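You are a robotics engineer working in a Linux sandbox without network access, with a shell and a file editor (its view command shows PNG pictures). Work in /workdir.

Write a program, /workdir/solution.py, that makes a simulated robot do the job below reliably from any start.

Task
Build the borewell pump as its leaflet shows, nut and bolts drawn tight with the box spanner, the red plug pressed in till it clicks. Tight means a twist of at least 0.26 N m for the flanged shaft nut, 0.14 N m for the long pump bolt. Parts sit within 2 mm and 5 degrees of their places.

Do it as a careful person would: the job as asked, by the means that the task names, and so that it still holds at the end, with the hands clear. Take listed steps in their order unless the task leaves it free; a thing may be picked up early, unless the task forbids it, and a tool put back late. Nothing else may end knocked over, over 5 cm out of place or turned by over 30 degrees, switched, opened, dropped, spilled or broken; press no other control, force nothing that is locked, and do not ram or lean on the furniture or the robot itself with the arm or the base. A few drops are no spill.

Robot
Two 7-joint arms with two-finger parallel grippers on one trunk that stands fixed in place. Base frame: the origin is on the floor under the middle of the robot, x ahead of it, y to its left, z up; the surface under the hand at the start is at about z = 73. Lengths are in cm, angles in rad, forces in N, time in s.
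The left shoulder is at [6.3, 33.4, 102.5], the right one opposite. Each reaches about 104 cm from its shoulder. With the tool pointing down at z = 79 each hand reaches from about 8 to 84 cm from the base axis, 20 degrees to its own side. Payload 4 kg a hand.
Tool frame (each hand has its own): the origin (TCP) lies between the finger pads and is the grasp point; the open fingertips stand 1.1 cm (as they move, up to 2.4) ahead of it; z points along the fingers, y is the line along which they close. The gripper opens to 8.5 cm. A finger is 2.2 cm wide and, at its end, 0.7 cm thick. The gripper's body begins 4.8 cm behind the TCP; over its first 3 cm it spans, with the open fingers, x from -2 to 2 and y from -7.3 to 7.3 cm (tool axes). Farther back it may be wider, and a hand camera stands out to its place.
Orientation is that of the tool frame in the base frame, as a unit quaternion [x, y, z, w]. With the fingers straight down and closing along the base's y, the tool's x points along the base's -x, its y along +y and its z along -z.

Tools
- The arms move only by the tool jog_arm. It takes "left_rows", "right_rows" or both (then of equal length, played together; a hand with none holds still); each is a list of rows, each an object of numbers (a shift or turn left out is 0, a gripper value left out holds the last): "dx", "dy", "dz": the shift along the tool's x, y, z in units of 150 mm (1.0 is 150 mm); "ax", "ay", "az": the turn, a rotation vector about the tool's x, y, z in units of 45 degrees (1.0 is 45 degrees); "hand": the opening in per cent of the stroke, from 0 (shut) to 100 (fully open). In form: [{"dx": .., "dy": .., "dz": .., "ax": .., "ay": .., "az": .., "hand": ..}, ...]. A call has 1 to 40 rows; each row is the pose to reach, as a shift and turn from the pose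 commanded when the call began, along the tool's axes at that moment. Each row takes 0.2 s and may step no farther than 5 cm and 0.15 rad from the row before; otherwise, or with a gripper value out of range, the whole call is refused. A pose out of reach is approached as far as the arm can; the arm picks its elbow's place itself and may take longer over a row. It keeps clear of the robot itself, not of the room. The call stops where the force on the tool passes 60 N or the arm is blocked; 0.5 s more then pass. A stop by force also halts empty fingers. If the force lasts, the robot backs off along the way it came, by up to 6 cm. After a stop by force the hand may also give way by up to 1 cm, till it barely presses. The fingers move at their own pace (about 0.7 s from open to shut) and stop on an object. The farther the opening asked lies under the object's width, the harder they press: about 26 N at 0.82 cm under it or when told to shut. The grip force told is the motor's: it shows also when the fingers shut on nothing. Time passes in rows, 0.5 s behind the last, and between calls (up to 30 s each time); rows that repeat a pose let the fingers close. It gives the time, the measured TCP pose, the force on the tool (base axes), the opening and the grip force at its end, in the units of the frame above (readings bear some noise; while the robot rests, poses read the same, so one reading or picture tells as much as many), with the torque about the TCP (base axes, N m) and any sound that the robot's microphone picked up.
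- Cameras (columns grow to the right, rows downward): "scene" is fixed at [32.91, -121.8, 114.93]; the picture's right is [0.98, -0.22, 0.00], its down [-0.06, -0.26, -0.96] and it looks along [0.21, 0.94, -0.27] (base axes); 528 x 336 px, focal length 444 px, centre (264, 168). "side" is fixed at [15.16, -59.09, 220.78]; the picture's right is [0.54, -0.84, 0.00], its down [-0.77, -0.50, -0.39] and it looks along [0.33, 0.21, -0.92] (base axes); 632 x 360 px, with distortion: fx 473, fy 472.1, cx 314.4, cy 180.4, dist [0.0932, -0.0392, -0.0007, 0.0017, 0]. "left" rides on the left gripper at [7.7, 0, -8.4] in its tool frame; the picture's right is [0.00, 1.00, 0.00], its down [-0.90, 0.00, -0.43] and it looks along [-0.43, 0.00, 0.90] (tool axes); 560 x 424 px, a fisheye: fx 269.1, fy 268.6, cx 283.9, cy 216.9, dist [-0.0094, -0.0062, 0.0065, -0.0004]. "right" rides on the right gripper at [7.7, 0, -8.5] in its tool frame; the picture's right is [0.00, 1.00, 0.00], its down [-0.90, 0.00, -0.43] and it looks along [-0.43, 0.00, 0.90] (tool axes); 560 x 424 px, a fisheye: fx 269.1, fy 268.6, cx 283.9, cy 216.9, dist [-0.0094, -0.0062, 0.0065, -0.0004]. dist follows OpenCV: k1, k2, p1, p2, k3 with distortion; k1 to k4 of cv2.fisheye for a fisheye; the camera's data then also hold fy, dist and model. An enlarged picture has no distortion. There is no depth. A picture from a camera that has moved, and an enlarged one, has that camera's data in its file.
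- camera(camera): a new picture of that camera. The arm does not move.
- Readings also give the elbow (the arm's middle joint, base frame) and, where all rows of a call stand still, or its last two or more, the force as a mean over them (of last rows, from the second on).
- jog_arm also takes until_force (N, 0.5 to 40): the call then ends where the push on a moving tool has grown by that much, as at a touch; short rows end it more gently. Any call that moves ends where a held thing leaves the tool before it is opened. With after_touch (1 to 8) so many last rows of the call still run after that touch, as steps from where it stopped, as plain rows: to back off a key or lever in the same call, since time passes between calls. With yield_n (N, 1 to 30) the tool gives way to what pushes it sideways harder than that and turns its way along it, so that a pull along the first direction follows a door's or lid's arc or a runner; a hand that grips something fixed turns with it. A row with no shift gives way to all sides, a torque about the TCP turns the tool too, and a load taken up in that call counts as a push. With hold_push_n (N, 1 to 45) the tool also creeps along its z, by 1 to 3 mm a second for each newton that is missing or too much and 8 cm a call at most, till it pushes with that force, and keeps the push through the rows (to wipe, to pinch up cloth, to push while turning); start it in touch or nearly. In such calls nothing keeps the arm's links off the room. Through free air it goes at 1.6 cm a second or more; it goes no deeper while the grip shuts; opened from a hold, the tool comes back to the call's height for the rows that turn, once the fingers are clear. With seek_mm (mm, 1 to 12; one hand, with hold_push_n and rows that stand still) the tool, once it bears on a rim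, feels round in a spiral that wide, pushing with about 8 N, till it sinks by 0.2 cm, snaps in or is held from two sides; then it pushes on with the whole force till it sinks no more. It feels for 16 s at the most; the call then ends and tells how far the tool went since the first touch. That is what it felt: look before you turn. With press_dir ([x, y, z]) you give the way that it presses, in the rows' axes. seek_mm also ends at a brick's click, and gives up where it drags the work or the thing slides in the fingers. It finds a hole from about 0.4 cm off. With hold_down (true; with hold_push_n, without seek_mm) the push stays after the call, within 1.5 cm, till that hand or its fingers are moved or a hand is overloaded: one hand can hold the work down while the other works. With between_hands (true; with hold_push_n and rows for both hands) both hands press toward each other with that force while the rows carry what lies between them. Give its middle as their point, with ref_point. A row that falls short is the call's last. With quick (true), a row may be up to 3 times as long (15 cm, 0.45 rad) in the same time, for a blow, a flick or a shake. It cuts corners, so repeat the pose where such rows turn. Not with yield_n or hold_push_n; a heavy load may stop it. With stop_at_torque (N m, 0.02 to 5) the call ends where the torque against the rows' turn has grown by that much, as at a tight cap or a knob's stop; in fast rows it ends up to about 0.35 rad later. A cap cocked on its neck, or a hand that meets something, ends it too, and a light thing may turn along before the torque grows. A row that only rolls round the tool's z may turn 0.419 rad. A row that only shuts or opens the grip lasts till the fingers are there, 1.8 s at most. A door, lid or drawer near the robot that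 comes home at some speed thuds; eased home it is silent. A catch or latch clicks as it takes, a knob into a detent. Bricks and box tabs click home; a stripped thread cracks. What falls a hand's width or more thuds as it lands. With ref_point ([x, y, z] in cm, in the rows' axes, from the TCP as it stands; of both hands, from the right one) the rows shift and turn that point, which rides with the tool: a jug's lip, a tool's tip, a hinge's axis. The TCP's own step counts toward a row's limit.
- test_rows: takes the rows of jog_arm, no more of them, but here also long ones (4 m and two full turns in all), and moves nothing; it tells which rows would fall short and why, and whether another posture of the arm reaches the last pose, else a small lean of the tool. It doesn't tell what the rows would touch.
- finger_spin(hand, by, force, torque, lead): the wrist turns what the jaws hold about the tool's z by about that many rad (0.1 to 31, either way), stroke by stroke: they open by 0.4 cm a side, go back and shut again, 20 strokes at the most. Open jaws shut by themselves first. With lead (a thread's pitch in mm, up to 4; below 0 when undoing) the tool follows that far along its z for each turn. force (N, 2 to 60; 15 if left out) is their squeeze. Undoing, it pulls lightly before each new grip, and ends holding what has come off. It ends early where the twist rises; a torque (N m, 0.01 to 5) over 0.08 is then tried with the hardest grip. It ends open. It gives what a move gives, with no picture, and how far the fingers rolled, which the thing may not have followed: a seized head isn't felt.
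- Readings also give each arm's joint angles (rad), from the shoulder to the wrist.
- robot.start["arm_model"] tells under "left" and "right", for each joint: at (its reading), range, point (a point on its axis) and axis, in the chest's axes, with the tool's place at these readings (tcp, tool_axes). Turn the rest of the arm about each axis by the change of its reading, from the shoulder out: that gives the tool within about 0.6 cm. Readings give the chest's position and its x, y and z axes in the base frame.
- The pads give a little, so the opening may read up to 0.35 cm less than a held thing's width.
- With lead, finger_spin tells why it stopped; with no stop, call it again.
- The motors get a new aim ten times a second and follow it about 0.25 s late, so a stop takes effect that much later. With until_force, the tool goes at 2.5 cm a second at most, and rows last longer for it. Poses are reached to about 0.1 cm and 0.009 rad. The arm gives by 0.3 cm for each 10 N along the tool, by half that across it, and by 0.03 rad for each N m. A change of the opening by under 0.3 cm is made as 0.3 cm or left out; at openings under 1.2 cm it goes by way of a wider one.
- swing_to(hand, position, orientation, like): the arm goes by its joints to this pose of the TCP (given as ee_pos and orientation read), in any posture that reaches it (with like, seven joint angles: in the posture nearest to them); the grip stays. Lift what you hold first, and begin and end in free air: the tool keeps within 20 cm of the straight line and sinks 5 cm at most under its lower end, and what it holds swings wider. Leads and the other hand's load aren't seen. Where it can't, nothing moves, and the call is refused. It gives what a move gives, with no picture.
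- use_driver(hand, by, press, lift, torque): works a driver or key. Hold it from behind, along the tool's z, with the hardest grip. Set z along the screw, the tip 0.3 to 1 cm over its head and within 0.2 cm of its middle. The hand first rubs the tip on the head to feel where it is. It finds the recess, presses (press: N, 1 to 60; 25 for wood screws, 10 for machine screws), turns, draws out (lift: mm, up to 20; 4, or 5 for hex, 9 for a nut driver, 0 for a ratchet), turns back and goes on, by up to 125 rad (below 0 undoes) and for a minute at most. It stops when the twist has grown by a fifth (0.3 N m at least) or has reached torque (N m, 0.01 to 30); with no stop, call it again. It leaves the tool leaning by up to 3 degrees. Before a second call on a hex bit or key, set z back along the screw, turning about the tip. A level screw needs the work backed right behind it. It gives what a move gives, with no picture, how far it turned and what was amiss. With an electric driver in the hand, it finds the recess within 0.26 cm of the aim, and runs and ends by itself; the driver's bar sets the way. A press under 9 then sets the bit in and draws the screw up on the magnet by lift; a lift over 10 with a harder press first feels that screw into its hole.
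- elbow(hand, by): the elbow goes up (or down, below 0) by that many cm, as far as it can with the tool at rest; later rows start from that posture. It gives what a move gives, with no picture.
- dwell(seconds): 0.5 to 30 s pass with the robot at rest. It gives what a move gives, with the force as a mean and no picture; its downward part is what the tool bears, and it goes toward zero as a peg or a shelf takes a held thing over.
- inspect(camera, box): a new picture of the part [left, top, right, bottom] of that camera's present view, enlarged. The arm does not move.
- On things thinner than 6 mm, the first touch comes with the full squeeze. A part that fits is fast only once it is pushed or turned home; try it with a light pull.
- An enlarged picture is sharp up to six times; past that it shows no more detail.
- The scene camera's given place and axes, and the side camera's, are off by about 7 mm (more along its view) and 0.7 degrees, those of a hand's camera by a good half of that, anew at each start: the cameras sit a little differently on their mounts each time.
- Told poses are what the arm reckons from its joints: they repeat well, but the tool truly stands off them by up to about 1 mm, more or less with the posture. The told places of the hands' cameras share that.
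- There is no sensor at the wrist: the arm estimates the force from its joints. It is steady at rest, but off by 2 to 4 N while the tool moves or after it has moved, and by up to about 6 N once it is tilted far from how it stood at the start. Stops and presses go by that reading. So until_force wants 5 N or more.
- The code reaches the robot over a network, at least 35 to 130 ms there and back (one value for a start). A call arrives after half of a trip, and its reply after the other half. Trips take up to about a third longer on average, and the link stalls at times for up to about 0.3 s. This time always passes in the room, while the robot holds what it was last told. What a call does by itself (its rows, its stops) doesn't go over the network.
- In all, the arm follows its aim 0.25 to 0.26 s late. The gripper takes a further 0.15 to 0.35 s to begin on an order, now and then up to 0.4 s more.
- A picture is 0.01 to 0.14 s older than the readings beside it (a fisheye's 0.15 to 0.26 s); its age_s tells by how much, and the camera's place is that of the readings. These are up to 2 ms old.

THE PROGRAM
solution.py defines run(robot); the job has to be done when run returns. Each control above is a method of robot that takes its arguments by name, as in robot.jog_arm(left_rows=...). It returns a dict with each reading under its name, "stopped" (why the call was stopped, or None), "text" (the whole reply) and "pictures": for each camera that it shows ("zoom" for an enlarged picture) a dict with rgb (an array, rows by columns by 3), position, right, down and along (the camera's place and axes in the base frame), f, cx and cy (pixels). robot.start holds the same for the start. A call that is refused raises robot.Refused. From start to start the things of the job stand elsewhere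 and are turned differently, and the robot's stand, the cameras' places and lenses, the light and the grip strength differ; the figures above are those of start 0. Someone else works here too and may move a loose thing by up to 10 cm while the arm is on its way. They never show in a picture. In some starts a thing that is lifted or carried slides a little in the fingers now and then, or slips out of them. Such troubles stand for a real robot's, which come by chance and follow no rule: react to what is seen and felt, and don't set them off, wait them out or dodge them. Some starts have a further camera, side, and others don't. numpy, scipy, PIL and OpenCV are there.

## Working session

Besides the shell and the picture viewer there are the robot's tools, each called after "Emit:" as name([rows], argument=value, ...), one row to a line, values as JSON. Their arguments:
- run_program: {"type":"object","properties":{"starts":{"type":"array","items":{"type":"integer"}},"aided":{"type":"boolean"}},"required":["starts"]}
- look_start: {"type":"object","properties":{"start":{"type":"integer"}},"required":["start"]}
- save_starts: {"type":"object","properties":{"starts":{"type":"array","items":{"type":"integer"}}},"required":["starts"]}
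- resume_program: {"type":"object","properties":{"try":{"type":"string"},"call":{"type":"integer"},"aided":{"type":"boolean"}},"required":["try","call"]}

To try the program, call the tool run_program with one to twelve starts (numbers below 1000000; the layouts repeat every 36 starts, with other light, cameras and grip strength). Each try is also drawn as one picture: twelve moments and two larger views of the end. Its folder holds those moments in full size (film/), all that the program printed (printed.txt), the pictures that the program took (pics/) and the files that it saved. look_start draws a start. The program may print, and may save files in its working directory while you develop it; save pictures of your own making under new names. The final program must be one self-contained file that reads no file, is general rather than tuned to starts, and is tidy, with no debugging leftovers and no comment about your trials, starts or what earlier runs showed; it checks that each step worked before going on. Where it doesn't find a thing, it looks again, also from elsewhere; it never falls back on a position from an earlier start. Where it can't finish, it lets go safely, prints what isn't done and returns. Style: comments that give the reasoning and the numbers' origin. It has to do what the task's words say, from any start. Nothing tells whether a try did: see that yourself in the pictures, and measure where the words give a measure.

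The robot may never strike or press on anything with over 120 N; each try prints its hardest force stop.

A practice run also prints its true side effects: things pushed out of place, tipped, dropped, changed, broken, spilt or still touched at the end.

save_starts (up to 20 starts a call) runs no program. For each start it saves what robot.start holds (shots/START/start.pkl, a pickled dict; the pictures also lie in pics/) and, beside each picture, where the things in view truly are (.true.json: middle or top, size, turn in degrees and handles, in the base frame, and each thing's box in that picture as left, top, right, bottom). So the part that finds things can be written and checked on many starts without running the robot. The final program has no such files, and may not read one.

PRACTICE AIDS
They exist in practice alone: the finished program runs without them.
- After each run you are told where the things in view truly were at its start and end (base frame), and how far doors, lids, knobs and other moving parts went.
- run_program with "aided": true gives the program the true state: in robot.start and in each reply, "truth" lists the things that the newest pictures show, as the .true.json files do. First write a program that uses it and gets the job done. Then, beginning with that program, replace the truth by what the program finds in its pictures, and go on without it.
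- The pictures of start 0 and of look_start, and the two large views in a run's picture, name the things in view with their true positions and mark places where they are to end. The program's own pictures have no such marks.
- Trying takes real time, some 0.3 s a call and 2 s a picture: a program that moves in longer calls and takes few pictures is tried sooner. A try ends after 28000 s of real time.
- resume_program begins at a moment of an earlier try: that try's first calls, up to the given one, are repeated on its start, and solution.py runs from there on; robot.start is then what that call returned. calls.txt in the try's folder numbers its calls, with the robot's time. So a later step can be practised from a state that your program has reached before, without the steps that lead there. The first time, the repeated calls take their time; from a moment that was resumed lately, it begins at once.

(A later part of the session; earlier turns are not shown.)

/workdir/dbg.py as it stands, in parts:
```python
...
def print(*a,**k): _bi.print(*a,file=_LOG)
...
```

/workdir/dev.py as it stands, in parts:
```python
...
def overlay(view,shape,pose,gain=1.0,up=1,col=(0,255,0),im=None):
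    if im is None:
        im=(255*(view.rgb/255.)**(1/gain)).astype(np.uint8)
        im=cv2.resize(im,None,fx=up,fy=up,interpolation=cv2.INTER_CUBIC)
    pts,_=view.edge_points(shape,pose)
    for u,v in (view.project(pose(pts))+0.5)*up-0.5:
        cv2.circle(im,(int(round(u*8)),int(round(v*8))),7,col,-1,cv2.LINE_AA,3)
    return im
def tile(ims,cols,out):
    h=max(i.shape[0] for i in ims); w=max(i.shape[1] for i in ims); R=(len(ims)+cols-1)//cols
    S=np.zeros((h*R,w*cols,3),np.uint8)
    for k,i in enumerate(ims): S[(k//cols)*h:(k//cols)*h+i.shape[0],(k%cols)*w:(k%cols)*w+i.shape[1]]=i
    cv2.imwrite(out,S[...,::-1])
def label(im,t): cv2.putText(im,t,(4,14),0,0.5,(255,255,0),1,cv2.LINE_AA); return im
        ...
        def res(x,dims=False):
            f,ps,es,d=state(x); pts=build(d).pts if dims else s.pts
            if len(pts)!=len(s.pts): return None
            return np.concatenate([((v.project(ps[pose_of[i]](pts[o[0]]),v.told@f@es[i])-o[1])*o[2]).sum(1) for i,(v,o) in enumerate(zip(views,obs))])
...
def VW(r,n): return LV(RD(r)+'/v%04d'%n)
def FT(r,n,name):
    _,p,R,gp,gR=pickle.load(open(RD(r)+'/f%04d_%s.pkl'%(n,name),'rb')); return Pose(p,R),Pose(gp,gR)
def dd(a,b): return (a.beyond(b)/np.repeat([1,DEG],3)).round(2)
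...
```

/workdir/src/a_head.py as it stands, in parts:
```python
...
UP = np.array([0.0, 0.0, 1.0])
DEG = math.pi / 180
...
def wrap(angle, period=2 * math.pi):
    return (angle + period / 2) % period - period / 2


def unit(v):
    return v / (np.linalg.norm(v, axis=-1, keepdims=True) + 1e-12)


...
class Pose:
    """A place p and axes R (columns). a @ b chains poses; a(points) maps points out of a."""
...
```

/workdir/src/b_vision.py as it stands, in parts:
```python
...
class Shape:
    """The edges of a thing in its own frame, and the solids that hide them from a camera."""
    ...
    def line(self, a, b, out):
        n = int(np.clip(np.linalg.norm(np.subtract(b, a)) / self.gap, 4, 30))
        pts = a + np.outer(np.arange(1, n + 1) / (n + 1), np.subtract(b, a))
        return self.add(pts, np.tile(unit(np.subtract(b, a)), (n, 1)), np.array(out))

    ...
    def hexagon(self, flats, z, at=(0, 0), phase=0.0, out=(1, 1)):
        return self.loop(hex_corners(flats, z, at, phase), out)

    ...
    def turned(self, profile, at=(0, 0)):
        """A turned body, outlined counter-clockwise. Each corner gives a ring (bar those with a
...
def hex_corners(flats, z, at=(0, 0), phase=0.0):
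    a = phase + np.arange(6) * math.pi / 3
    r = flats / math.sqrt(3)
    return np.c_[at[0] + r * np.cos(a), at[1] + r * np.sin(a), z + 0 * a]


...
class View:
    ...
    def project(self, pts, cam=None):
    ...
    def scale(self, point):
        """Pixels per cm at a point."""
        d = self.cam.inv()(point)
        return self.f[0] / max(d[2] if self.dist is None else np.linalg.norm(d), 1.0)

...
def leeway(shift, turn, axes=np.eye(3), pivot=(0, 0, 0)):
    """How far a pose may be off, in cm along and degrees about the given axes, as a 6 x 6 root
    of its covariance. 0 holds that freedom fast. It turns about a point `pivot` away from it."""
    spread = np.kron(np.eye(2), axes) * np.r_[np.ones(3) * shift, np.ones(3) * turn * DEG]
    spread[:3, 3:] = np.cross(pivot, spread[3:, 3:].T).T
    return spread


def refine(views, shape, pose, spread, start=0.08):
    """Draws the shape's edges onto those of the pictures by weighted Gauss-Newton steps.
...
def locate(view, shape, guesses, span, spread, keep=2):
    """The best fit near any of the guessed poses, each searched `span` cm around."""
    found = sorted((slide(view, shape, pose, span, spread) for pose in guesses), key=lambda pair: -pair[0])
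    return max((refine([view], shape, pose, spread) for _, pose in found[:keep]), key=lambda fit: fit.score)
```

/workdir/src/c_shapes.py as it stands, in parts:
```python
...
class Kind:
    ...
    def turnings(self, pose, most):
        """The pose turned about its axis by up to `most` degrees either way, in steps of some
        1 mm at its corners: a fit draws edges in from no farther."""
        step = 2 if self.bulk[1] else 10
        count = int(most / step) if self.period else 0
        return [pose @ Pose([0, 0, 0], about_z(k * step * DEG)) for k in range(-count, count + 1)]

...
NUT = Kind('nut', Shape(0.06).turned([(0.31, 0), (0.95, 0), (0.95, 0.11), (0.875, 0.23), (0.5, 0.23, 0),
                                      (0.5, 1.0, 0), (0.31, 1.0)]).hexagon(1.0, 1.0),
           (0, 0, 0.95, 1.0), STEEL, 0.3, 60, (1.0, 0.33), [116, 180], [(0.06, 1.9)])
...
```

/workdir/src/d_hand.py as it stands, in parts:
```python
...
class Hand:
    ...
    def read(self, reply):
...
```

```bash
cd /workdir; for s in 76 85; do echo "--- $s"; grep -E "DROP|GOT|FAILED|#.*study|missed|turn (left|right)|push |stock" runs/073_start$s/log.txt | sed -E "s/ sd \[.*//; s/ d \[.*//; s/stock \[.*\(('(wash|nut)[^)]*)\).*/stock \1/; s/stock \[\(.*/stock -/; s/ +/ /g" | cut -c1-100 | head -${N:-130}; done; cat src/f_survey.py
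```

```text
--- 76
 stock -
 #84,88 study washer 0.56 tilt 2 mid [68.71 -8.73 74.61] low 1.35
GOT washer 0 calls 16 held 2.96
DROP washer [-1.772 -4.066 5.249]
 #105,109 study washer 0.18 tilt 62 mid [68.78 -5.43 73.16] low -1.27
 stock 'wash', 64.0, -12.0
 #150,154 study washer 0.60 tilt 2 mid [ 64.16 -12.01 73.13] low -0.14
GOT washer 1 calls 62 held 2.96
DROP washer [-1.353 -5.132 4.741]
 #177,181 study washer 0.19 tilt 61 mid [68.78 -5.37 72.98] low -1.44
 stock 'wash', 62.6, -11.2
 #217,221 study washer 0.55 tilt 1 mid [ 62.51 -11.12 73.15] low -0.07
GOT washer 2 calls 57 held 3.00
DROP washer [-0.914 -1.532 6.286]
 #244,248 study washer 0.17 tilt 59 mid [68.32 -5.52 74.55] low 0.16
 stock 'wash', 62.6, -13.6
 #284,288 study washer 0.57 tilt 3 mid [ 62.63 -13.64 73.18] low -0.10
GOT washer 3 calls 57 held 2.96
 #310,314 study nut 0.57 tilt 2 mid [ 68.71 -13.43 74.65] low 1.12
GOT nut 0 calls 16 held 1.00
DROP nut [-1.671 -3.744 6.753]
 #331,335 study nut 0.22 tilt 143 mid [ 68.88 -16.1 72.97] low -0.75
 stock 'nut', 66.2, -17.4
 #367,371 study nut 0.53 tilt 1 mid [ 66.37 -17.51 73.48] low -0.04
 turn right nut tilt 0 -> 0 lean 20 -> 20 head 73 turn 90 at [ 53.131 -10.612] drop 0.0
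 #388,392 study nut 0.56 tilt 2 mid [ 53.06 -10.64 73.88] low 0.34
GOT nut 1 calls 73 held 1.00
DROP nut [-0.441 -2.16 5.939]
 #413,417 study nut 0.33 tilt 162 mid [ 68.41 -16.28 72.82] low -0.83
 stock 'nut', 22.6, -8.0
 #453,457 study nut 0.18 tilt 116 mid [20.38 -8.02 74.14] low 0.45
 stock 'nut', 22.6, 4.4
 #498,502 study nut 0.17 tilt 116 mid [20.84 4.64 75.44] low 1.75
 stock 'nut', 21.8, 6.8
 #538,542 study nut 0.15 tilt 161 mid [19.98 6.3 75.85] low 2.21
 stock 'nut', 21.8, -31.2
 #622,629 study nut 0.18 tilt 139 mid [ 20.54 -29.5 75.58] low 1.86
 stock 'nut', 22.6, -6.2
 #665,669 study nut 0.19 tilt 114 mid [20.92 -6.05 73.4 ] low -0.31
 stock 'nut', 68.2, -16.2
 #701,705 study nut 0.50 tilt 15 mid [ 68.36 -16.34 73.86] low 0.12
 #709,713 study sleeve 0.65 tilt 3 mid [ 71.21 -19.91 73.63] low -0.02
 turn right sleeve tilt 0 -> 0 lean 20 -> 20 head 102 turn 90 at [ 45.94 -14.119] drop 0.0
 #726,730 study nut 0.46 tilt 16 mid [ 68.37 -16.3 73.92] low 0.17
 push left nut [ 68.459 -16.397 73.268] [ 1.75 -3.031 0. ] [ 0.872 0.066 -0.485] False 6
 #752,756 study nut 0.51 tilt 163 mid [ 68.58 -16.49 73.08] low -0.56
 #760,764 study nut 0.46 tilt 15 mid [ 68.47 -16.29 73.9 ] low 0.16
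 #768,772 study nut 0.46 tilt 16 mid [ 68.46 -16.26 73.94] low 0.20
 stock 'nut', 23.0, 25.0
 #809,813 study nut 0.16 tilt 60 mid [22.77 21.82 74.85] low 0.77
 stock 'nut', 22.6, 22.0
 #850,854 study nut 0.17 tilt 115 mid [21.11 21.32 72.64] low -1.06
 stock 'nut', 23.0, -15.4
 #891,896 study nut 0.20 tilt 113 mid [ 20.73 -14.53 73.97] low 0.24
 stock 'nut', 20.8, -45.6
FAILED nut the nut could not be found and taken
--- 85
 stock -
 #81,85 study washer 0.55 tilt 5 mid [63.76 -3.9 74.57] low 1.27
GOT washer 0 calls 16 held 2.93
DROP washer [-2.291 -3.545 6.967]
 #102,106 study washer 0.21 tilt 85 mid [65.39 -3.87 74.87] low 0.38
 stock 'wash', 60.2, -7.6
 #147,151 study washer 0.53 tilt 1 mid [60.13 -7.61 73.14] low -0.05
 missed 2.05 [-0.039 0.005 0.001]
 #166,170 study washer 0.59 tilt 2 mid [60.28 -7.5 73.1 ] low -0.14
GOT washer 1 calls 81 held 2.93
DROP washer [-1.358 -4.444 5.503]
 #193,197 study washer 0.18 tilt 41 mid [63.83 -0.9 73.3 ] low -0.80
 stock 'wash', 58.4, -9.8
 #233,237 study washer 0.55 tilt 4 mid [58.31 -9.99 73.05] low -0.22
GOT washer 2 calls 57 held 3.00
DROP washer [-0.488 -1.141 6.418]
 #260,264 study washer 0.17 tilt 22 mid [63.71 -4.12 73.98] low 0.26
 stock 'wash', 59.4, -10.2
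 #300,304 study washer 0.46 tilt 6 mid [ 59.28 -10.16 73.14] low -0.19
GOT washer 3 calls 57 held 3.00
 #326,330 study nut 0.54 tilt 2 mid [63.81 -8.66 74.55] low 1.04
GOT nut 0 calls 16 held 0.99
DROP nut [-1.562 -4.415 5.442]
 #347,351 study nut 0.22 tilt 141 mid [ 63.97 -11.34 72.86] low -0.83
 stock 'nut', 60.0, -13.4
 #387,391 study nut 0.33 tilt 115 mid [ 59.88 -13.4 73.55] low -0.13
 stock 'nut~', 18.8, -51.6
 #423,428 study nut 0.14 tilt 160 mid [ 16.1 -51.12 75.67] low 2.04
 stock -
 stock -
 #492,496 study nut 0.20 tilt 139 mid [ 63.92 -11.31 72.86] low -0.86
 stock -
 stock 'nut~', 19.0, -49.8
 #556,565 study nut 0.23 tilt 140 mid [ 16.28 -49.45 75.84] low 2.12
 stock -
FAILED nut the nut could not be found and taken


# ---------------------------------------------------------------- finding things by their colour

GRAIN = 0.2  # cm per cell of the maps.
PIVOT = 8.5  # A fallen bolt is sought by its middle and the spanner by its handle: both lie this far up.


def blank(image, points, value=0):
    """Fills the hull of these pixels."""
    cv2.fillConvexPoly(image, cv2.convexHull(np.int32(np.rint(points))), value)


def mean_over(image, mask):
    return cv2.filter2D(image, -1, mask / mask.sum())


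def cover(view, sticks, places, axes, slack):
    """For many poses at once, the share of a thing's sticks that stand out in their colour from
    what lies to both sides of them. `slack` is the cm by which a pose may miss."""
    log = np.log(view.smooth(max(1.0, round(slack * view.scale(places[0]) / 2))))
    shares = []
    for a, b, radius, weights in sticks:
        hue = log @ weights
        steps = 2 * round(math.dist(a, b) / (0.8 + 3 * slack) + 0.5)
        points = places[:, None] + (axes @ np.linspace(a, b, 2 * steps + 1)[1::2].T).swapaxes(1, 2)
        uv = view.project(points)
        across = view.project(points + unit(np.cross((axes @ np.subtract(b, a))[:, None], points - view.cam.p))) - uv
        flanks = [np.subtract(*(map_coordinates(hue, (uv + side * off * across).T[::-1], order=1, mode='nearest')
                                for off in (0.6 * radius, radius + 0.15 + slack))) for side in (-1, 1)]
        shares.append(np.clip(np.minimum(*flanks), -0.3, 0.8).mean(0) / 0.8)
    return np.average(shares, axis=0, weights=[math.dist(a, b) + 1 for a, b, _, _ in sticks])


def trace(views, thing, room):
    """The pose of a long thing that may lie or lean any way. Its edges drown in highlights and
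    shadows, so a swarm of poses is bred toward those that cover its colours best."""
    kind, sticks, dice, pivot = thing.kind, LONG[thing.kind], np.random.default_rng(0), PIVOT * UP
    spine, tops = np.vstack([np.linspace(a, b, 8) for a, b, _, _ in sticks]) - pivot, room.heights(0, 0, thing)
    places, axes = np.tile(thing.pose(pivot), (20000, 1)), np.tile(thing.pose.R, (20000, 1, 1))
    if kind is SPANNER:
        axes[1000:] = Rotation.random(19000, dice).as_matrix()
    for size in (2.5, *np.geomspace(1.0, 0.02, 16)):
        jump = size * dice.uniform(0, 1, (len(places), 1)) ** 0.5
        places = places + jump * dice.normal(size=places.shape)
        axes = spin(jump / 8 * dice.normal(size=places.shape)) @ axes
        # Some try it swung round the spanner's handle, which shows best; for a bolt that includes end for end.
        axes[::3] = axes[::3] @ spin(dice.integers(24, size=(len(axes[::3]), 1)) * [15 * DEG, 0, 0])
        places[:, 2] += np.maximum(room.table + 0.25 - places[:, 2] - (axes[:, 2] @ spine.T).min(1), 0)
        scores = np.mean([cover(view, sticks, places - axes @ pivot, axes, min(size / 2, 0.4)) for view in views], 0)
        # It neither floats nor, unless it stands in its hole, passes through anything.
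        gaps = room.clearance(tops, places[:, None] + spine @ axes.swapaxes(1, 2))
        scores -= 0.08 * np.clip(gaps.min(1) - 1 - size, 0, 4)
        scores -= 0.3 * np.clip(-gaps - size, 0, 1).mean(1) * (np.abs(axes[:, 2, 2]) < 0.97)
        best = np.argsort(-scores)[:60].repeat(30)
        places, axes = places[best], axes[best]
    pose = Pose(places[0] - axes[0] @ pivot, axes[0])
    for start in (0.4, 0.2) if kind is SPANNER else ():  # From so near, the spanner's edges do help.
        pose = refine(views, kind.shape, pose, leeway(0.6, 5), start).pose
    # Nearly flat, it does lie flat; and the spanner can stand only upright.
    for rest, within in ((kind.rests[0] * DEG, 2 * DEG), (0, 12 * DEG * (kind is SPANNER))):
        if abs(pose.tilt - rest) < within:
            axis = unit(pose.R[:, 2] * [1, 1, 0]) * math.sin(rest) + UP * math.cos(rest)
            pose = pose.turned(swing_onto(pose.R[:, 2], axis), pose(pivot))
    return Fit(pose, scores.max())


class Survey:
    """Maps of the table from a round of pictures, out to the reach of the arm."""

    def __init__(self, views, room):
        self.views, self.room, self.table = views, room, room.table
        self.cells = np.dstack(np.meshgrid(np.arange(15, 97, GRAIN), np.arange(-95, 40, GRAIN), 0.0))
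        self.open = [np.ones(view.rgb.shape[:2], np.float32) for view in views]  # Pixels not yet explained.
        self.tints = []
        for view in views:
            log = np.log(view.smooth(0.6))
            tint = np.dstack([log[..., 0] - log[..., 1], log[..., 2] - log[..., 1], log[..., 1]])
            uv, weight = self.lookup(view, self.table)
            under = cv2.remap(tint, uv, None, cv2.INTER_LINEAR)
            self.tints.append(tint - np.median(under[weight > 0.1], axis=0))  # Most of it is bare table.
        # How unlike the table each pixel is: wood varies far more in brightness than in hue.
        self.odd = [np.linalg.norm(tint / np.float32([0.03, 0.04, 0.3]), axis=2) for tint in self.tints]
        # Things are sought only on the table top: within the hull of the widest stretch of wood.
        wood = np.uint8(self.mosaic([np.float32(odd < 3) for odd in self.odd], self.table) > 0.6)
        stretches, _ = cv2.findContours(cv2.erode(wood, None, iterations=4), cv2.RETR_EXTERNAL, cv2.CHAIN_APPROX_NONE)
        hull = cv2.convexHull(max(stretches, key=cv2.contourArea))
        self.top = cv2.erode(cv2.fillConvexPoly(0 * wood, hull, 1), None, iterations=7)
        self.free = self.top.copy()
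        self.edge = np.float32(hull * GRAIN + self.cells[0, 0, :2])

    def lookup(self, view, z):
        """The pixel of each cell at height z, and how well the view shows it."""
        places = self.cells[2::5, 2::5] + z * UP
        flat = places.reshape(-1, 3)
        weight = view.shows(flat) * np.clip(1 - np.hypot(*(flat - view.cam.p)[:, :2].T) / 42, 0, 1) ** 2
        return [cv2.resize(np.float32(a), self.cells.shape[1::-1])
                for a in (view.project(places), cv2.erode(weight.reshape(places.shape[:2]), None))]

    def mosaic(self, images, z):
        total, weights = 0, 1e-4
        for view, image, unhidden in zip(self.views, images, self.open):
            uv, weight = self.lookup(view, z)
            weight *= cv2.remap(unhidden, uv, None, cv2.INTER_LINEAR)
            total, weights = total + weight * cv2.remap(image, uv, None, cv2.INTER_LINEAR), weights + weight
        return total / weights

    def likeness(self, colour, z):
        """Per cell, the share of the pictures in which it has this colour rather than the table's."""
        spread = np.float32(np.abs(colour) * 0.15 + [0.035, 0.035, 0.22])
        owns = [np.linalg.norm((tint - np.float32(colour)) / spread, axis=2) for tint in self.tints]
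        return self.mosaic([np.clip((odd - own) / 1.5, 0, 1) * np.clip(3.2 - own, 0, 1)
                            for odd, own in zip(self.odd, owns)], z)

    def claim(self, thing):
        """Marks a thing as explained: nothing else is sought where it stands, nor in its pixels."""
        for pose, bulk in thing.blocks:
            foot = pose(outline(bulk, 0.3))
            foot = np.vstack(np.linspace(foot, np.roll(foot, 1, axis=0), 8))  # The lens bends long sides.
            corners = np.vstack([foot, foot + (bulk[3] + 0.2) * pose.R[:, 2]])
            blank(self.free, (corners - self.cells[0, 0])[:, :2] / GRAIN)
            for view, unhidden in zip(self.views, self.open):
                blank(unhidden, view.project(corners))

    def claim_only(self, things):
        self.free, self.open = self.top.copy(), [np.ones_like(unhidden) for unhidden in self.open]
        for thing in things:
            self.claim(thing)

    def peaks(self, score, bulk, turn, count, least, lift=0.0):
        """The poses of a bulk, turned by up to so many degrees, at which `score` is highest.
        That takes a patch of places in the bulk's frame and gives a map."""
        half = int((math.hypot(*bulk[:2]) + bulk[2] + 2.5) / GRAIN)
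        patch = np.dstack(np.meshgrid(*[np.arange(-half, half + 1) * GRAIN] * 2, 0.0))
        yaws = np.arange(-45, turn - 45, 4 if bulk[1] else 180) * DEG
        scores = [score(patch @ about_z(yaw)) for yaw in yaws]
        best, found = np.max(scores, axis=0), []
        while len(found) < count and best.max() > least:
            cell = np.unravel_index(best.argmax(), best.shape)
            yaw = yaws[np.argmax([score[cell] for score in scores])]
            found.append(Pose(self.cells[cell] + (self.table + lift) * UP, about_z(yaw)))
            found[-1].score = best.max()  # DBG
            best[outside(found[-1].inv()(self.cells), bulk) < bulk[2] + 1] = -1
        return found

    def sightings(self, kind, count=1, lift=0.0, least=0.2, bulk=None):
        """The best places where the kind's colour fills its outline (or that of another bulk)
        and bare wood surrounds it."""
        bulk, face = (bulk, bulk[3]) if bulk else (kind.bulk, kind.face)
        like = self.likeness(kind.colour, self.table + lift + face) * self.free
        odd = self.mosaic([np.clip(odd - 2.5, 0, 1) for odd in self.odd], self.table) * self.free
        around = like + (0 if kind in (NUT, SPANNER) else 0.5) * odd  # These two may lie on the tray.

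        def score(patch):
            out = outside(patch, bulk)
            band = (out > 0.7) & (out < 2.2)
            if kind is LEAFLET:  # Only its foot is sought; the rest of the board rises behind that.
                band &= patch[..., 0] < bulk[0]
            return mean_over(like, out <= 0) - mean_over(around, band)

        return self.peaks(score, bulk, 90 if kind is LEAFLET else 180, count, least, lift)

    def rods(self, count):
        """Lines as long as a bolt that are bluer than what lies to either side of them."""
        blues = [np.clip(tint[..., 1] - tint[..., 0], -0.05, 0.2) / 0.2 for tint in self.tints]
        hue = self.mosaic(blues, self.table + 1)

        def score(patch):
            line, *sides = (mean_over(hue, outside(patch - [x, 0, 0], (0.3, 8, 0)) <= 0) for x in (0, -1, 1))
            return (line - np.maximum(*sides)) * self.top

        return self.peaks(score, (0, 8, 0.3), 180, count, 0.1)

    def standing(self, kind, count):
        return [] if kind in LONG else self.sightings(kind, count)

    def fallen(self, kind, count):
        """Rough poses of things of this kind that lie on their sides."""
        flat = about_z(math.pi / 2) @ spin([0, kind.rests[0] * DEG, 0])
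        if kind not in LONG:
            lump = (0, 0, math.sqrt(kind.radius * kind.height / 2), kind.radius)
            return [kind.resting(pose.p, pose.R @ flat) for pose in self.sightings(kind, count, least=0.05, bulk=lump)]
        # A long one may lean on something, so the nearest pictures have to bear it out.
        fits, handle = [], (0, 0, 1.2, 1.2)
        for pose in self.rods(count + 2) if kind is BOLT else self.sightings(kind, count, least=0.05, bulk=handle):
            nearest = sorted(self.views, key=lambda view: np.linalg.norm(view.cam.p - pose.p))[:3]
            fits.append(trace(nearest, Thing(kind, Pose(pose.p + UP, pose.R @ flat) @ Pose(-PIVOT * UP)), self.room))
            print('   rough', kind.name, '%.2f %.2f' % (pose.score, fits[-1].score), pose.p, fits[-1].pose([0, 0, kind.height / 2]), '%.0f' % (fits[-1].pose.tilt / DEG))  # DBG
        return [fit.pose for fit in sorted(fits, key=lambda fit: -fit.score) if fit.score > 0.1]

    def fixture(self, kind):
        """A big thing that stays put: found by its colour, then set right by its edges."""
        for pose in self.sightings(kind):
            fits = [refine(self.views, kind.shape, pose @ Pose([0, y, 0]), leeway([1, 1, 0], [0, 0, 4]), 0.6)
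                    for y in (-0.8, 0, 0.8)]
            best = max(fits, key=lambda fit: fit.score).pose
            return Thing(kind, refine(self.views, kind.shape, best, leeway([1, 1, 0], [0, 0, 4]), 0.3).pose)
        raise Trouble(f'the {kind.name} is nowhere to be seen')
```

```bash
cd /workdir; python3 - <<'EOF'
from dev import *
ims=[]
for r,n in (('73.85',387),('73.85',391),('73.12',730),('73.12',734),('73.76',701),('73.76',705)):
    v=VW(r,n); p,_=FT(r,n,'NUT'); c=v.project(p([0,0,.5])); s=int(v.scale(p.p)*1.9)
    for im in (v.rgb,overlay(v,NUT.shape,p)):
        im=cv2.getRectSubPix(im,(2*s,2*s),tuple(map(float,c))); ims.append(cv2.resize(im,(300,300),interpolation=cv2.INTER_CUBIC))
tile(ims,4,'v/a.png')
EOF
sed -n 30,94p src/b_vision.py
```

```text
        pts = a + np.outer(np.arange(1, n + 1) / (n + 1), np.subtract(b, a))
        return self.add(pts, np.tile(unit(np.subtract(b, a)), (n, 1)), np.array(out))

    def loop(self, corners, out=(1, 1)):
        """A level polygon, its corners given counter-clockwise."""
        for a, b in zip(corners, np.roll(corners, -1, axis=0)):
            self.line(a, b, out[0] * np.cross(unit(b - a), UP) + out[1] * UP)
        return self

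    def hexagon(self, flats, z, at=(0, 0), phase=0.0, out=(1, 1)):
        return self.loop(hex_corners(flats, z, at, phase), out)

    def solid(self, profile, at=(0, 0)):
        """A turned body from its (radius, height) outline, rastered at 0.1 mm."""
        outline = np.array([corner[:2] for corner in profile], float)
        low = outline[:, 1].min() - 0.01
        cells = np.round((outline - [0, low]) * 100).astype(np.int32)
        grid = np.zeros((cells[:, 1].max() + 2, cells[:, 0].max() + 2), np.uint8)
        self.solids.append((cv2.fillPoly(grid, [cells], 1) > 0, low, at))
        return self

    def turned(self, profile, at=(0, 0)):
        """A turned body, outlined counter-clockwise. Each corner gives a ring (bar those with a
        third entry, which hardly show), and each outer wall a silhouette."""
        outline = np.array([corner[:2] for corner in profile], float)
        sides = unit(outline - np.roll(outline, 1, axis=0))
        for i, (r, z) in enumerate(outline):
            run = sides[i] + sides[(i + 1) % len(sides)]
            if r > 0 and len(profile[i]) == 2:
                self.ring(r, z, at, (run[1], -run[0]))
            if r == outline[i - 1, 0] > 0 and z - outline[i - 1, 1] > 0.45:
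                self.walls.append((r, outline[i - 1, 1], z, at))
        return self.solid(profile, at)

    def screen(self, low, high):
        """A box that only hides edges."""
        self.boxes.append((np.array(low), np.array(high)))
        return self

    def block(self, low, high):
        """A box, by the edges of its top."""
        (x0, y0, _), (x1, y1, z) = low, high
        return self.screen(low, high).loop(np.array([(x0, y0, z), (x1, y0, z), (x1, y1, z), (x0, y1, z)]))

    def lump(self, middle, half, bevel):
        """A box with bevelled edges, of which only the outline shows."""
        signs = np.stack(np.meshgrid(*[(-1, 1)] * 3), -1).reshape(-1, 1, 3)
        self.lumps.append((middle + signs * (np.array(half) - bevel * (1 - np.eye(3)))).reshape(-1, 3))
        return self.screen(np.subtract(middle, half) + bevel / 2 + 0.02, np.add(middle, half) - bevel / 2 - 0.02)

    def stacked(self, other, z):
        """Adds another shape, raised by z."""
        up = z * UP
        self.pts, self.off = np.vstack([self.pts, other.pts + up]), np.vstack([self.off, other.off + up])
        self.tan = np.vstack([self.tan, other.tan])
        self.solids += [(grid, low + z, at) for grid, low, at in other.solids]
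        self.walls += [(r, z0 + z, z1 + z, at) for r, z0, z1, at in other.walls]
        return self

    def edges(self, eye):
        """The edge points and their directions that can be seen from `eye` (own frame)."""
        pts, tan, off = [self.pts], [self.tan], [self.off]
        for r, z0, z1, at in self.walls:
            out = eye[:2] - at
            if np.linalg.norm(out) > 1.5 * r:
```

View /workdir/v/a.png

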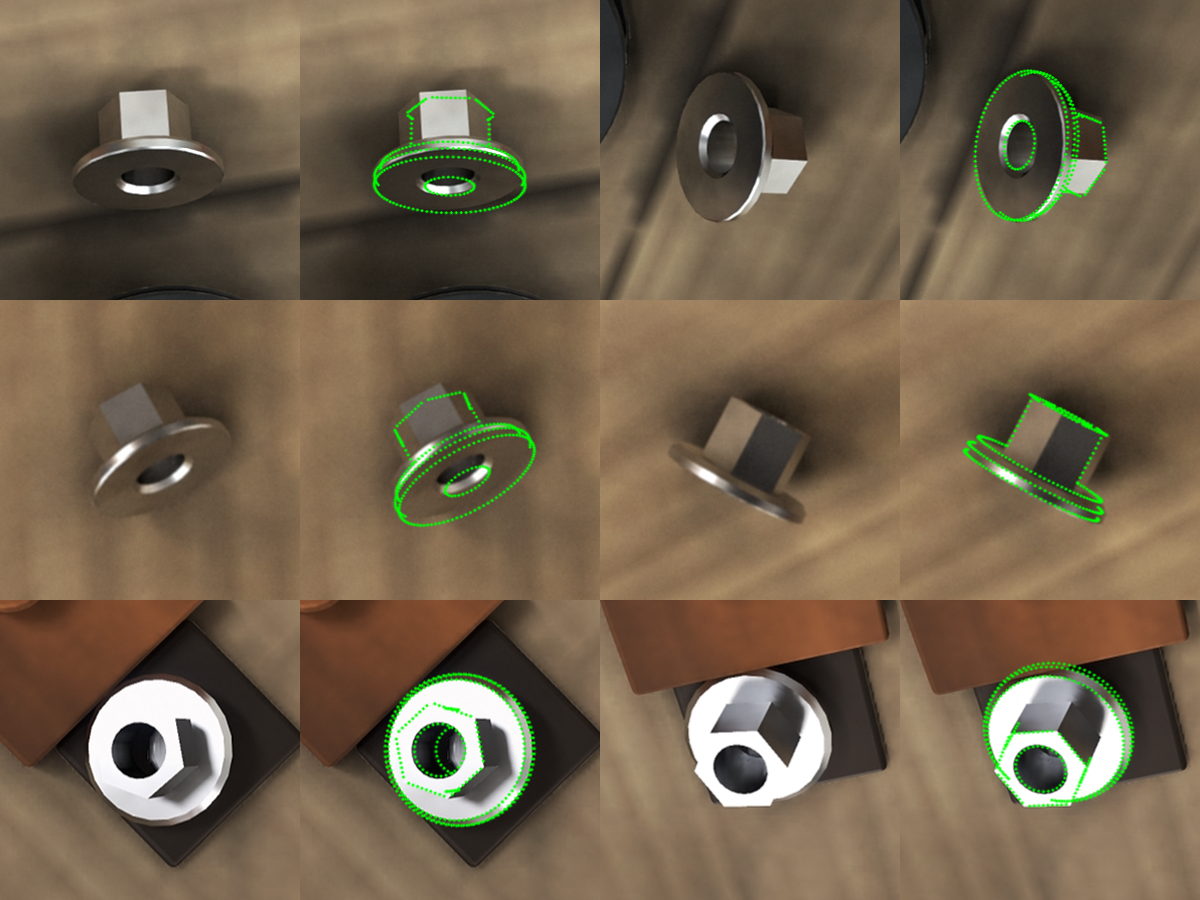

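```bash
cd /workdir; grep -n "def bolt_shape" -A12 src/c_shapes.py; cat > t23.py <<'EOF'
from dev import *
def nut(ch,lines,flange):
    s=Shape(0.06).turned(([(0.31,ch),(0.31+ch,0)] if ch else [(0.31,0)])+flange+[(0.5,0.23,0)]+[(0.5,0.6,0)]*lines+[(0.5,1.0,0),(0.31,1.0)]).hexagon(1.0,1.0)
    if lines:
        for c in hex_corners(1.0,0.23): s.line(c,c+0.77*UP,unit(c*[1,1,0]))
    return s
F0=[(0.95,0),(0.95,0.11),(0.875,0.23)]
M={'old':nut(0,0,F0),'lines':nut(0,1,F0),'l+ch':nut(0.08,1,F0),'l+ch2':nut(0.08,1,[(0.95,0),(0.95,0.11,0),(0.875,0.23)])}
rows={}
for r,ns,name,fp,fR,sc,weak,tilt in pickle.load(open('/tmp/t21.pkl','rb'))+[(r,ns,'nut',FT(r,ns[0],'NUT')[0].p,FT(r,ns[0],'NUT')[0].R,0.4,0.4,FT(r,ns[0],'NUT')[0].tilt/DEG) for r,ns in (('73.85',(387,391)),('73.12',(730,734)),('73.12',(713,717)),('73.39',(417,421)))]:
    if name!='nut' or sc<0.27: continue
    g='up' if tilt<10 else 'lying' if 100<tilt<130 else 'other'
    if g=='up' and len(rows.get(g,[]))>25: continue
    V=[VW(r,n) for n in ns]; out=[]
    for s in M.values():
        best=0
        for d in ([0,0,0],[0,0,.08],[0,0,-.08]):
            p=refine(V,s,Pose(fp,fR)@Pose(d),leeway(0.2,5),0.12).pose; a,b=(refine([v],s,p,leeway(0.04,0.5)) for v in V); best=max(best,min((a.score+b.score)/2,.85*(a.least+b.least)))
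        out.append(best)
    rows.setdefault(g,[]).append(out)
    if g!='up': print(r,ns,g,'%.0f'%tilt,np.round(out,2))
for g in rows: print(g,len(rows[g]),np.mean(rows[g],0),np.min(rows[g],0))
EOF
python3 t23.py
```

```text
46:def bolt_shape():
47-    shape = Shape(0.06).turned([(0, 0), (0.28, 0, 0), (0.28, SHANK, 0), (0.64, SHANK), (0.64, SHANK + 0.08, 0),
48-                                (0.5, SHANK + 0.13, 0), (0.45, 16.55, 0), (0, 16.55)])
49-    for corner in hex_corners(1.0, SHANK + 0.25):
50-        shape.line(corner, corner + 0.5 * UP, unit(corner * [1, 1, 0]))
51-    shape.hexagon(1.0, 16.55).hexagon(0.91, 16.6)
52-    shape.gap = 0.02  # Both ends of the bright thread get much weight, or one may be taken for the other.
53-    shape.ring(0.3, 0.06, out=(1, 0)).ring(0.3, 1.8, out=(1, 0))
54-    shape.gap = 0.25
55-    return shape
56-
57-
58-def rack_shape():
50.3 [754, 757] lying 115 [0.18 0.18 0.19 0.17]
50.3 [781, 784] lying 119 [0.29 0.28 0.26 0.3 ]
51.5 [255, 258] other 22 [0.56 0.6  0.6  0.55]
53.5 [450, 454] other 22 [0.52 0.59 0.57 0.57]
54.5 [281, 285] other 22 [0.57 0.6  0.6  0.56]
57.13 [802, 806] lying 113 [0.45 0.43 0.42 0.47]
57.17 [373, 377] lying 119 [0.34 0.32 0.3  0.32]
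57.17 [437, 441] lying 115 [0.23 0.25 0.23 0.22]
57.17 [543, 547] lying 118 [0.33 0.32 0.3  0.27]
57.17 [649, 653] lying 120 [0.31 0.31 0.29 0.3 ]
57.17 [756, 760] lying 118 [0.36 0.35 0.31 0.29]
57.3 [789, 793] lying 115 [0.5  0.53 0.51 0.5 ]
57.3 [805, 809] lying 116 [0.51 0.54 0.51 0.51]
57.3 [825, 829] lying 116 [0.51 0.54 0.51 0.53]
58.14 [255, 259] other 55 [0.13 0.14 0.15 0.14]
58.14 [457, 461] other 59 [0.19 0.18 0.18 0.17]
58.18 [402, 406] lying 117 [0.41 0.55 0.49 0.5 ]
58.18 [427, 431] lying 117 [0.47 0.54 0.54 0.51]
58.18 [458, 462] lying 116 [0.49 0.56 0.51 0.5 ]
58.18 [483, 487] lying 117 [0.46 0.5  0.48 0.47]
58.18 [505, 509] lying 117 [0.46 0.55 0.51 0.51]
58.18 [595, 599] lying 115 [0.48 0.51 0.5  0.45]
58.18 [612, 616] lying 116 [0.53 0.5  0.49 0.45]
58.18 [629, 633] lying 116 [0.38 0.52 0.51 0.47]
58.3 [187, 191] other 62 [0.28 0.26 0.27 0.28]
58.3 [291, 295] other 62 [0.3  0.29 0.3  0.33]
58.3 [391, 395] other 57 [0.28 0.27 0.27 0.29]
58.3 [465, 469] other 63 [0.29 0.26 0.26 0.26]
61.5 [291, 295] other 22 [0.57 0.6  0.6  0.56]
63.41 [289, 293] other 22 [0.53 0.58 0.58 0.56]
69.77 [337, 341] other 22 [0.55 0.59 0.59 0.55]
73.85 (387, 391) lying 115 [0.38 0.41 0.47 0.49]
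73.12 (730, 734) lying 116 [0.35 0.34 0.39 0.39]
73.12 (713, 717) lying 115 [0.4  0.45 0.42 0.47]
73.39 (417, 421) lying 116 [0.47 0.51 0.49 0.53]
up 26 [0.548 0.53  0.53  0.485] [0.318 0.319 0.318 0.311]
lying 23 [0.404 0.435 0.419 0.418] [0.181 0.176 0.192 0.169]
other 12 [0.398 0.413 0.412 0.4  ] [0.133 0.136 0.146 0.137]
```

```bash
cd /workdir; python3 - <<'EOF'
from dev import *
ims=[]
for r,n in (('57.17',373),('57.17',377),('57.17',543),('57.17',547),('50.3',781),('50.3',784),('58.3',291),('58.3',295),('73.76',413),('73.76',417),('58.14',457),('58.14',461)):
    v=VW(r,n); p,_=FT(r,n,'NUT'); c=v.project(p([0,0,.5])); s=int(v.scale(p.p)*2.5)
    im=cv2.getRectSubPix(overlay(v,NUT.shape,p),(2*s,2*s),tuple(map(float,c))); ims.append(label(cv2.resize(im,(200,200),interpolation=cv2.INTER_AREA),'%s %d'%(r,n)))
tile(ims,6,'v/a.png')
EOF
```

```text
(no output)
```

View /workdir/v/a.png

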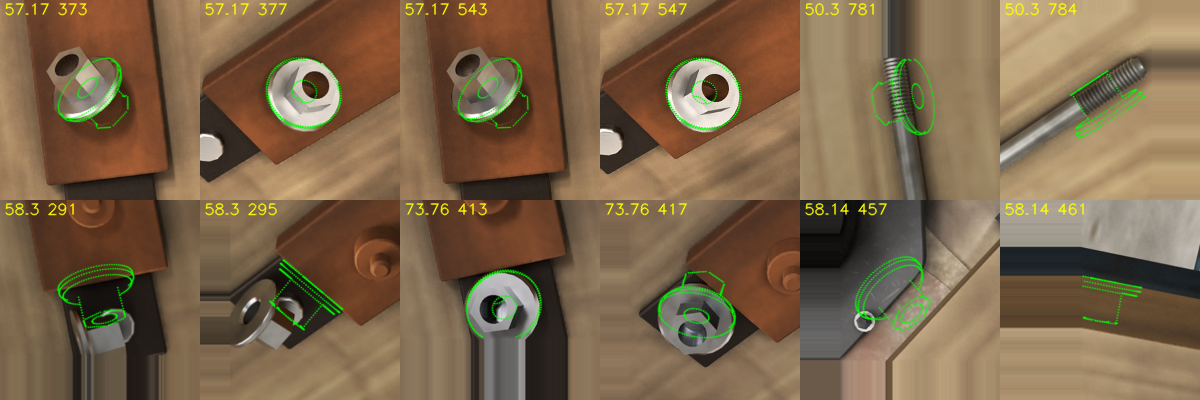

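```bash
cd /workdir; cat > t24.py <<'EOF'
from dev import *
import re
exec(open('t23.py').read().split('rows={}')[0].split('\n',1)[1])
S={'old':M['old'],'new':M['l+ch']}; res={}
for d in sorted(glob.glob('runs/07[02]_*')):
    r='%d.%s'%(int(os.path.basename(d)[:3]),d.split('start')[1])
    for m in re.finditer(r'#(\d+) (examine|held|sight) NUT ([\d.]+)',open(d+'/log.txt').read()):
        n,who=int(m[1]),m[2]; v=VW(r,n); p,g=FT(r,n,'NUT')
        sp={'examine':leeway([.3,.3,.1],[0,0,8]),'held':leeway([.06,.06,.3],[1,1.5,5]),'sight':leeway([.1,.1,.06],[0,0,5])}[who]
        fits=[locate(v,s,NUT.turnings(p,30) if who!='held' else [p],0.3,sp,7) for s in S.values()]
        dl=dd(fits[1].pose,fits[0].pose); dl[5]=wrap(dl[5]*DEG,60*DEG)/DEG
        res.setdefault(who,[]).append([fits[0].score,fits[1].score,*dl])
for w,a in res.items():
    a=np.array(a); print(w,len(a),'mean',a.mean(0).round(2),'\n  min',a.min(0).round(2),'\n  max',a.max(0).round(2))
EOF
python3 t24.py
```

```text
examine 24 mean [0.53 0.55 0.   0.   0.01 0.   0.   0.13] 
  min [ 0.5   0.52  0.    0.    0.    0.    0.   -0.49] 
  max [0.56 0.57 0.   0.01 0.03 0.   0.   1.68]
held 24 mean [ 0.69  0.68 -0.    0.    0.   -0.03 -0.08  0.15] 
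  min [ 0.61  0.63 -0.01  0.   -0.01 -0.08 -0.26 -0.57] 
  max [0.76 0.75 0.   0.01 0.01 0.16 0.25 1.23]
sight 61 mean [ 0.51  0.56 -0.    0.    0.01  0.    0.   -0.21] 
  min [ 0.43  0.47 -0.01  0.    0.    0.    0.   -0.79] 
  max [ 0.56  0.61 -0.    0.01  0.02  0.    0.    0.68]
```

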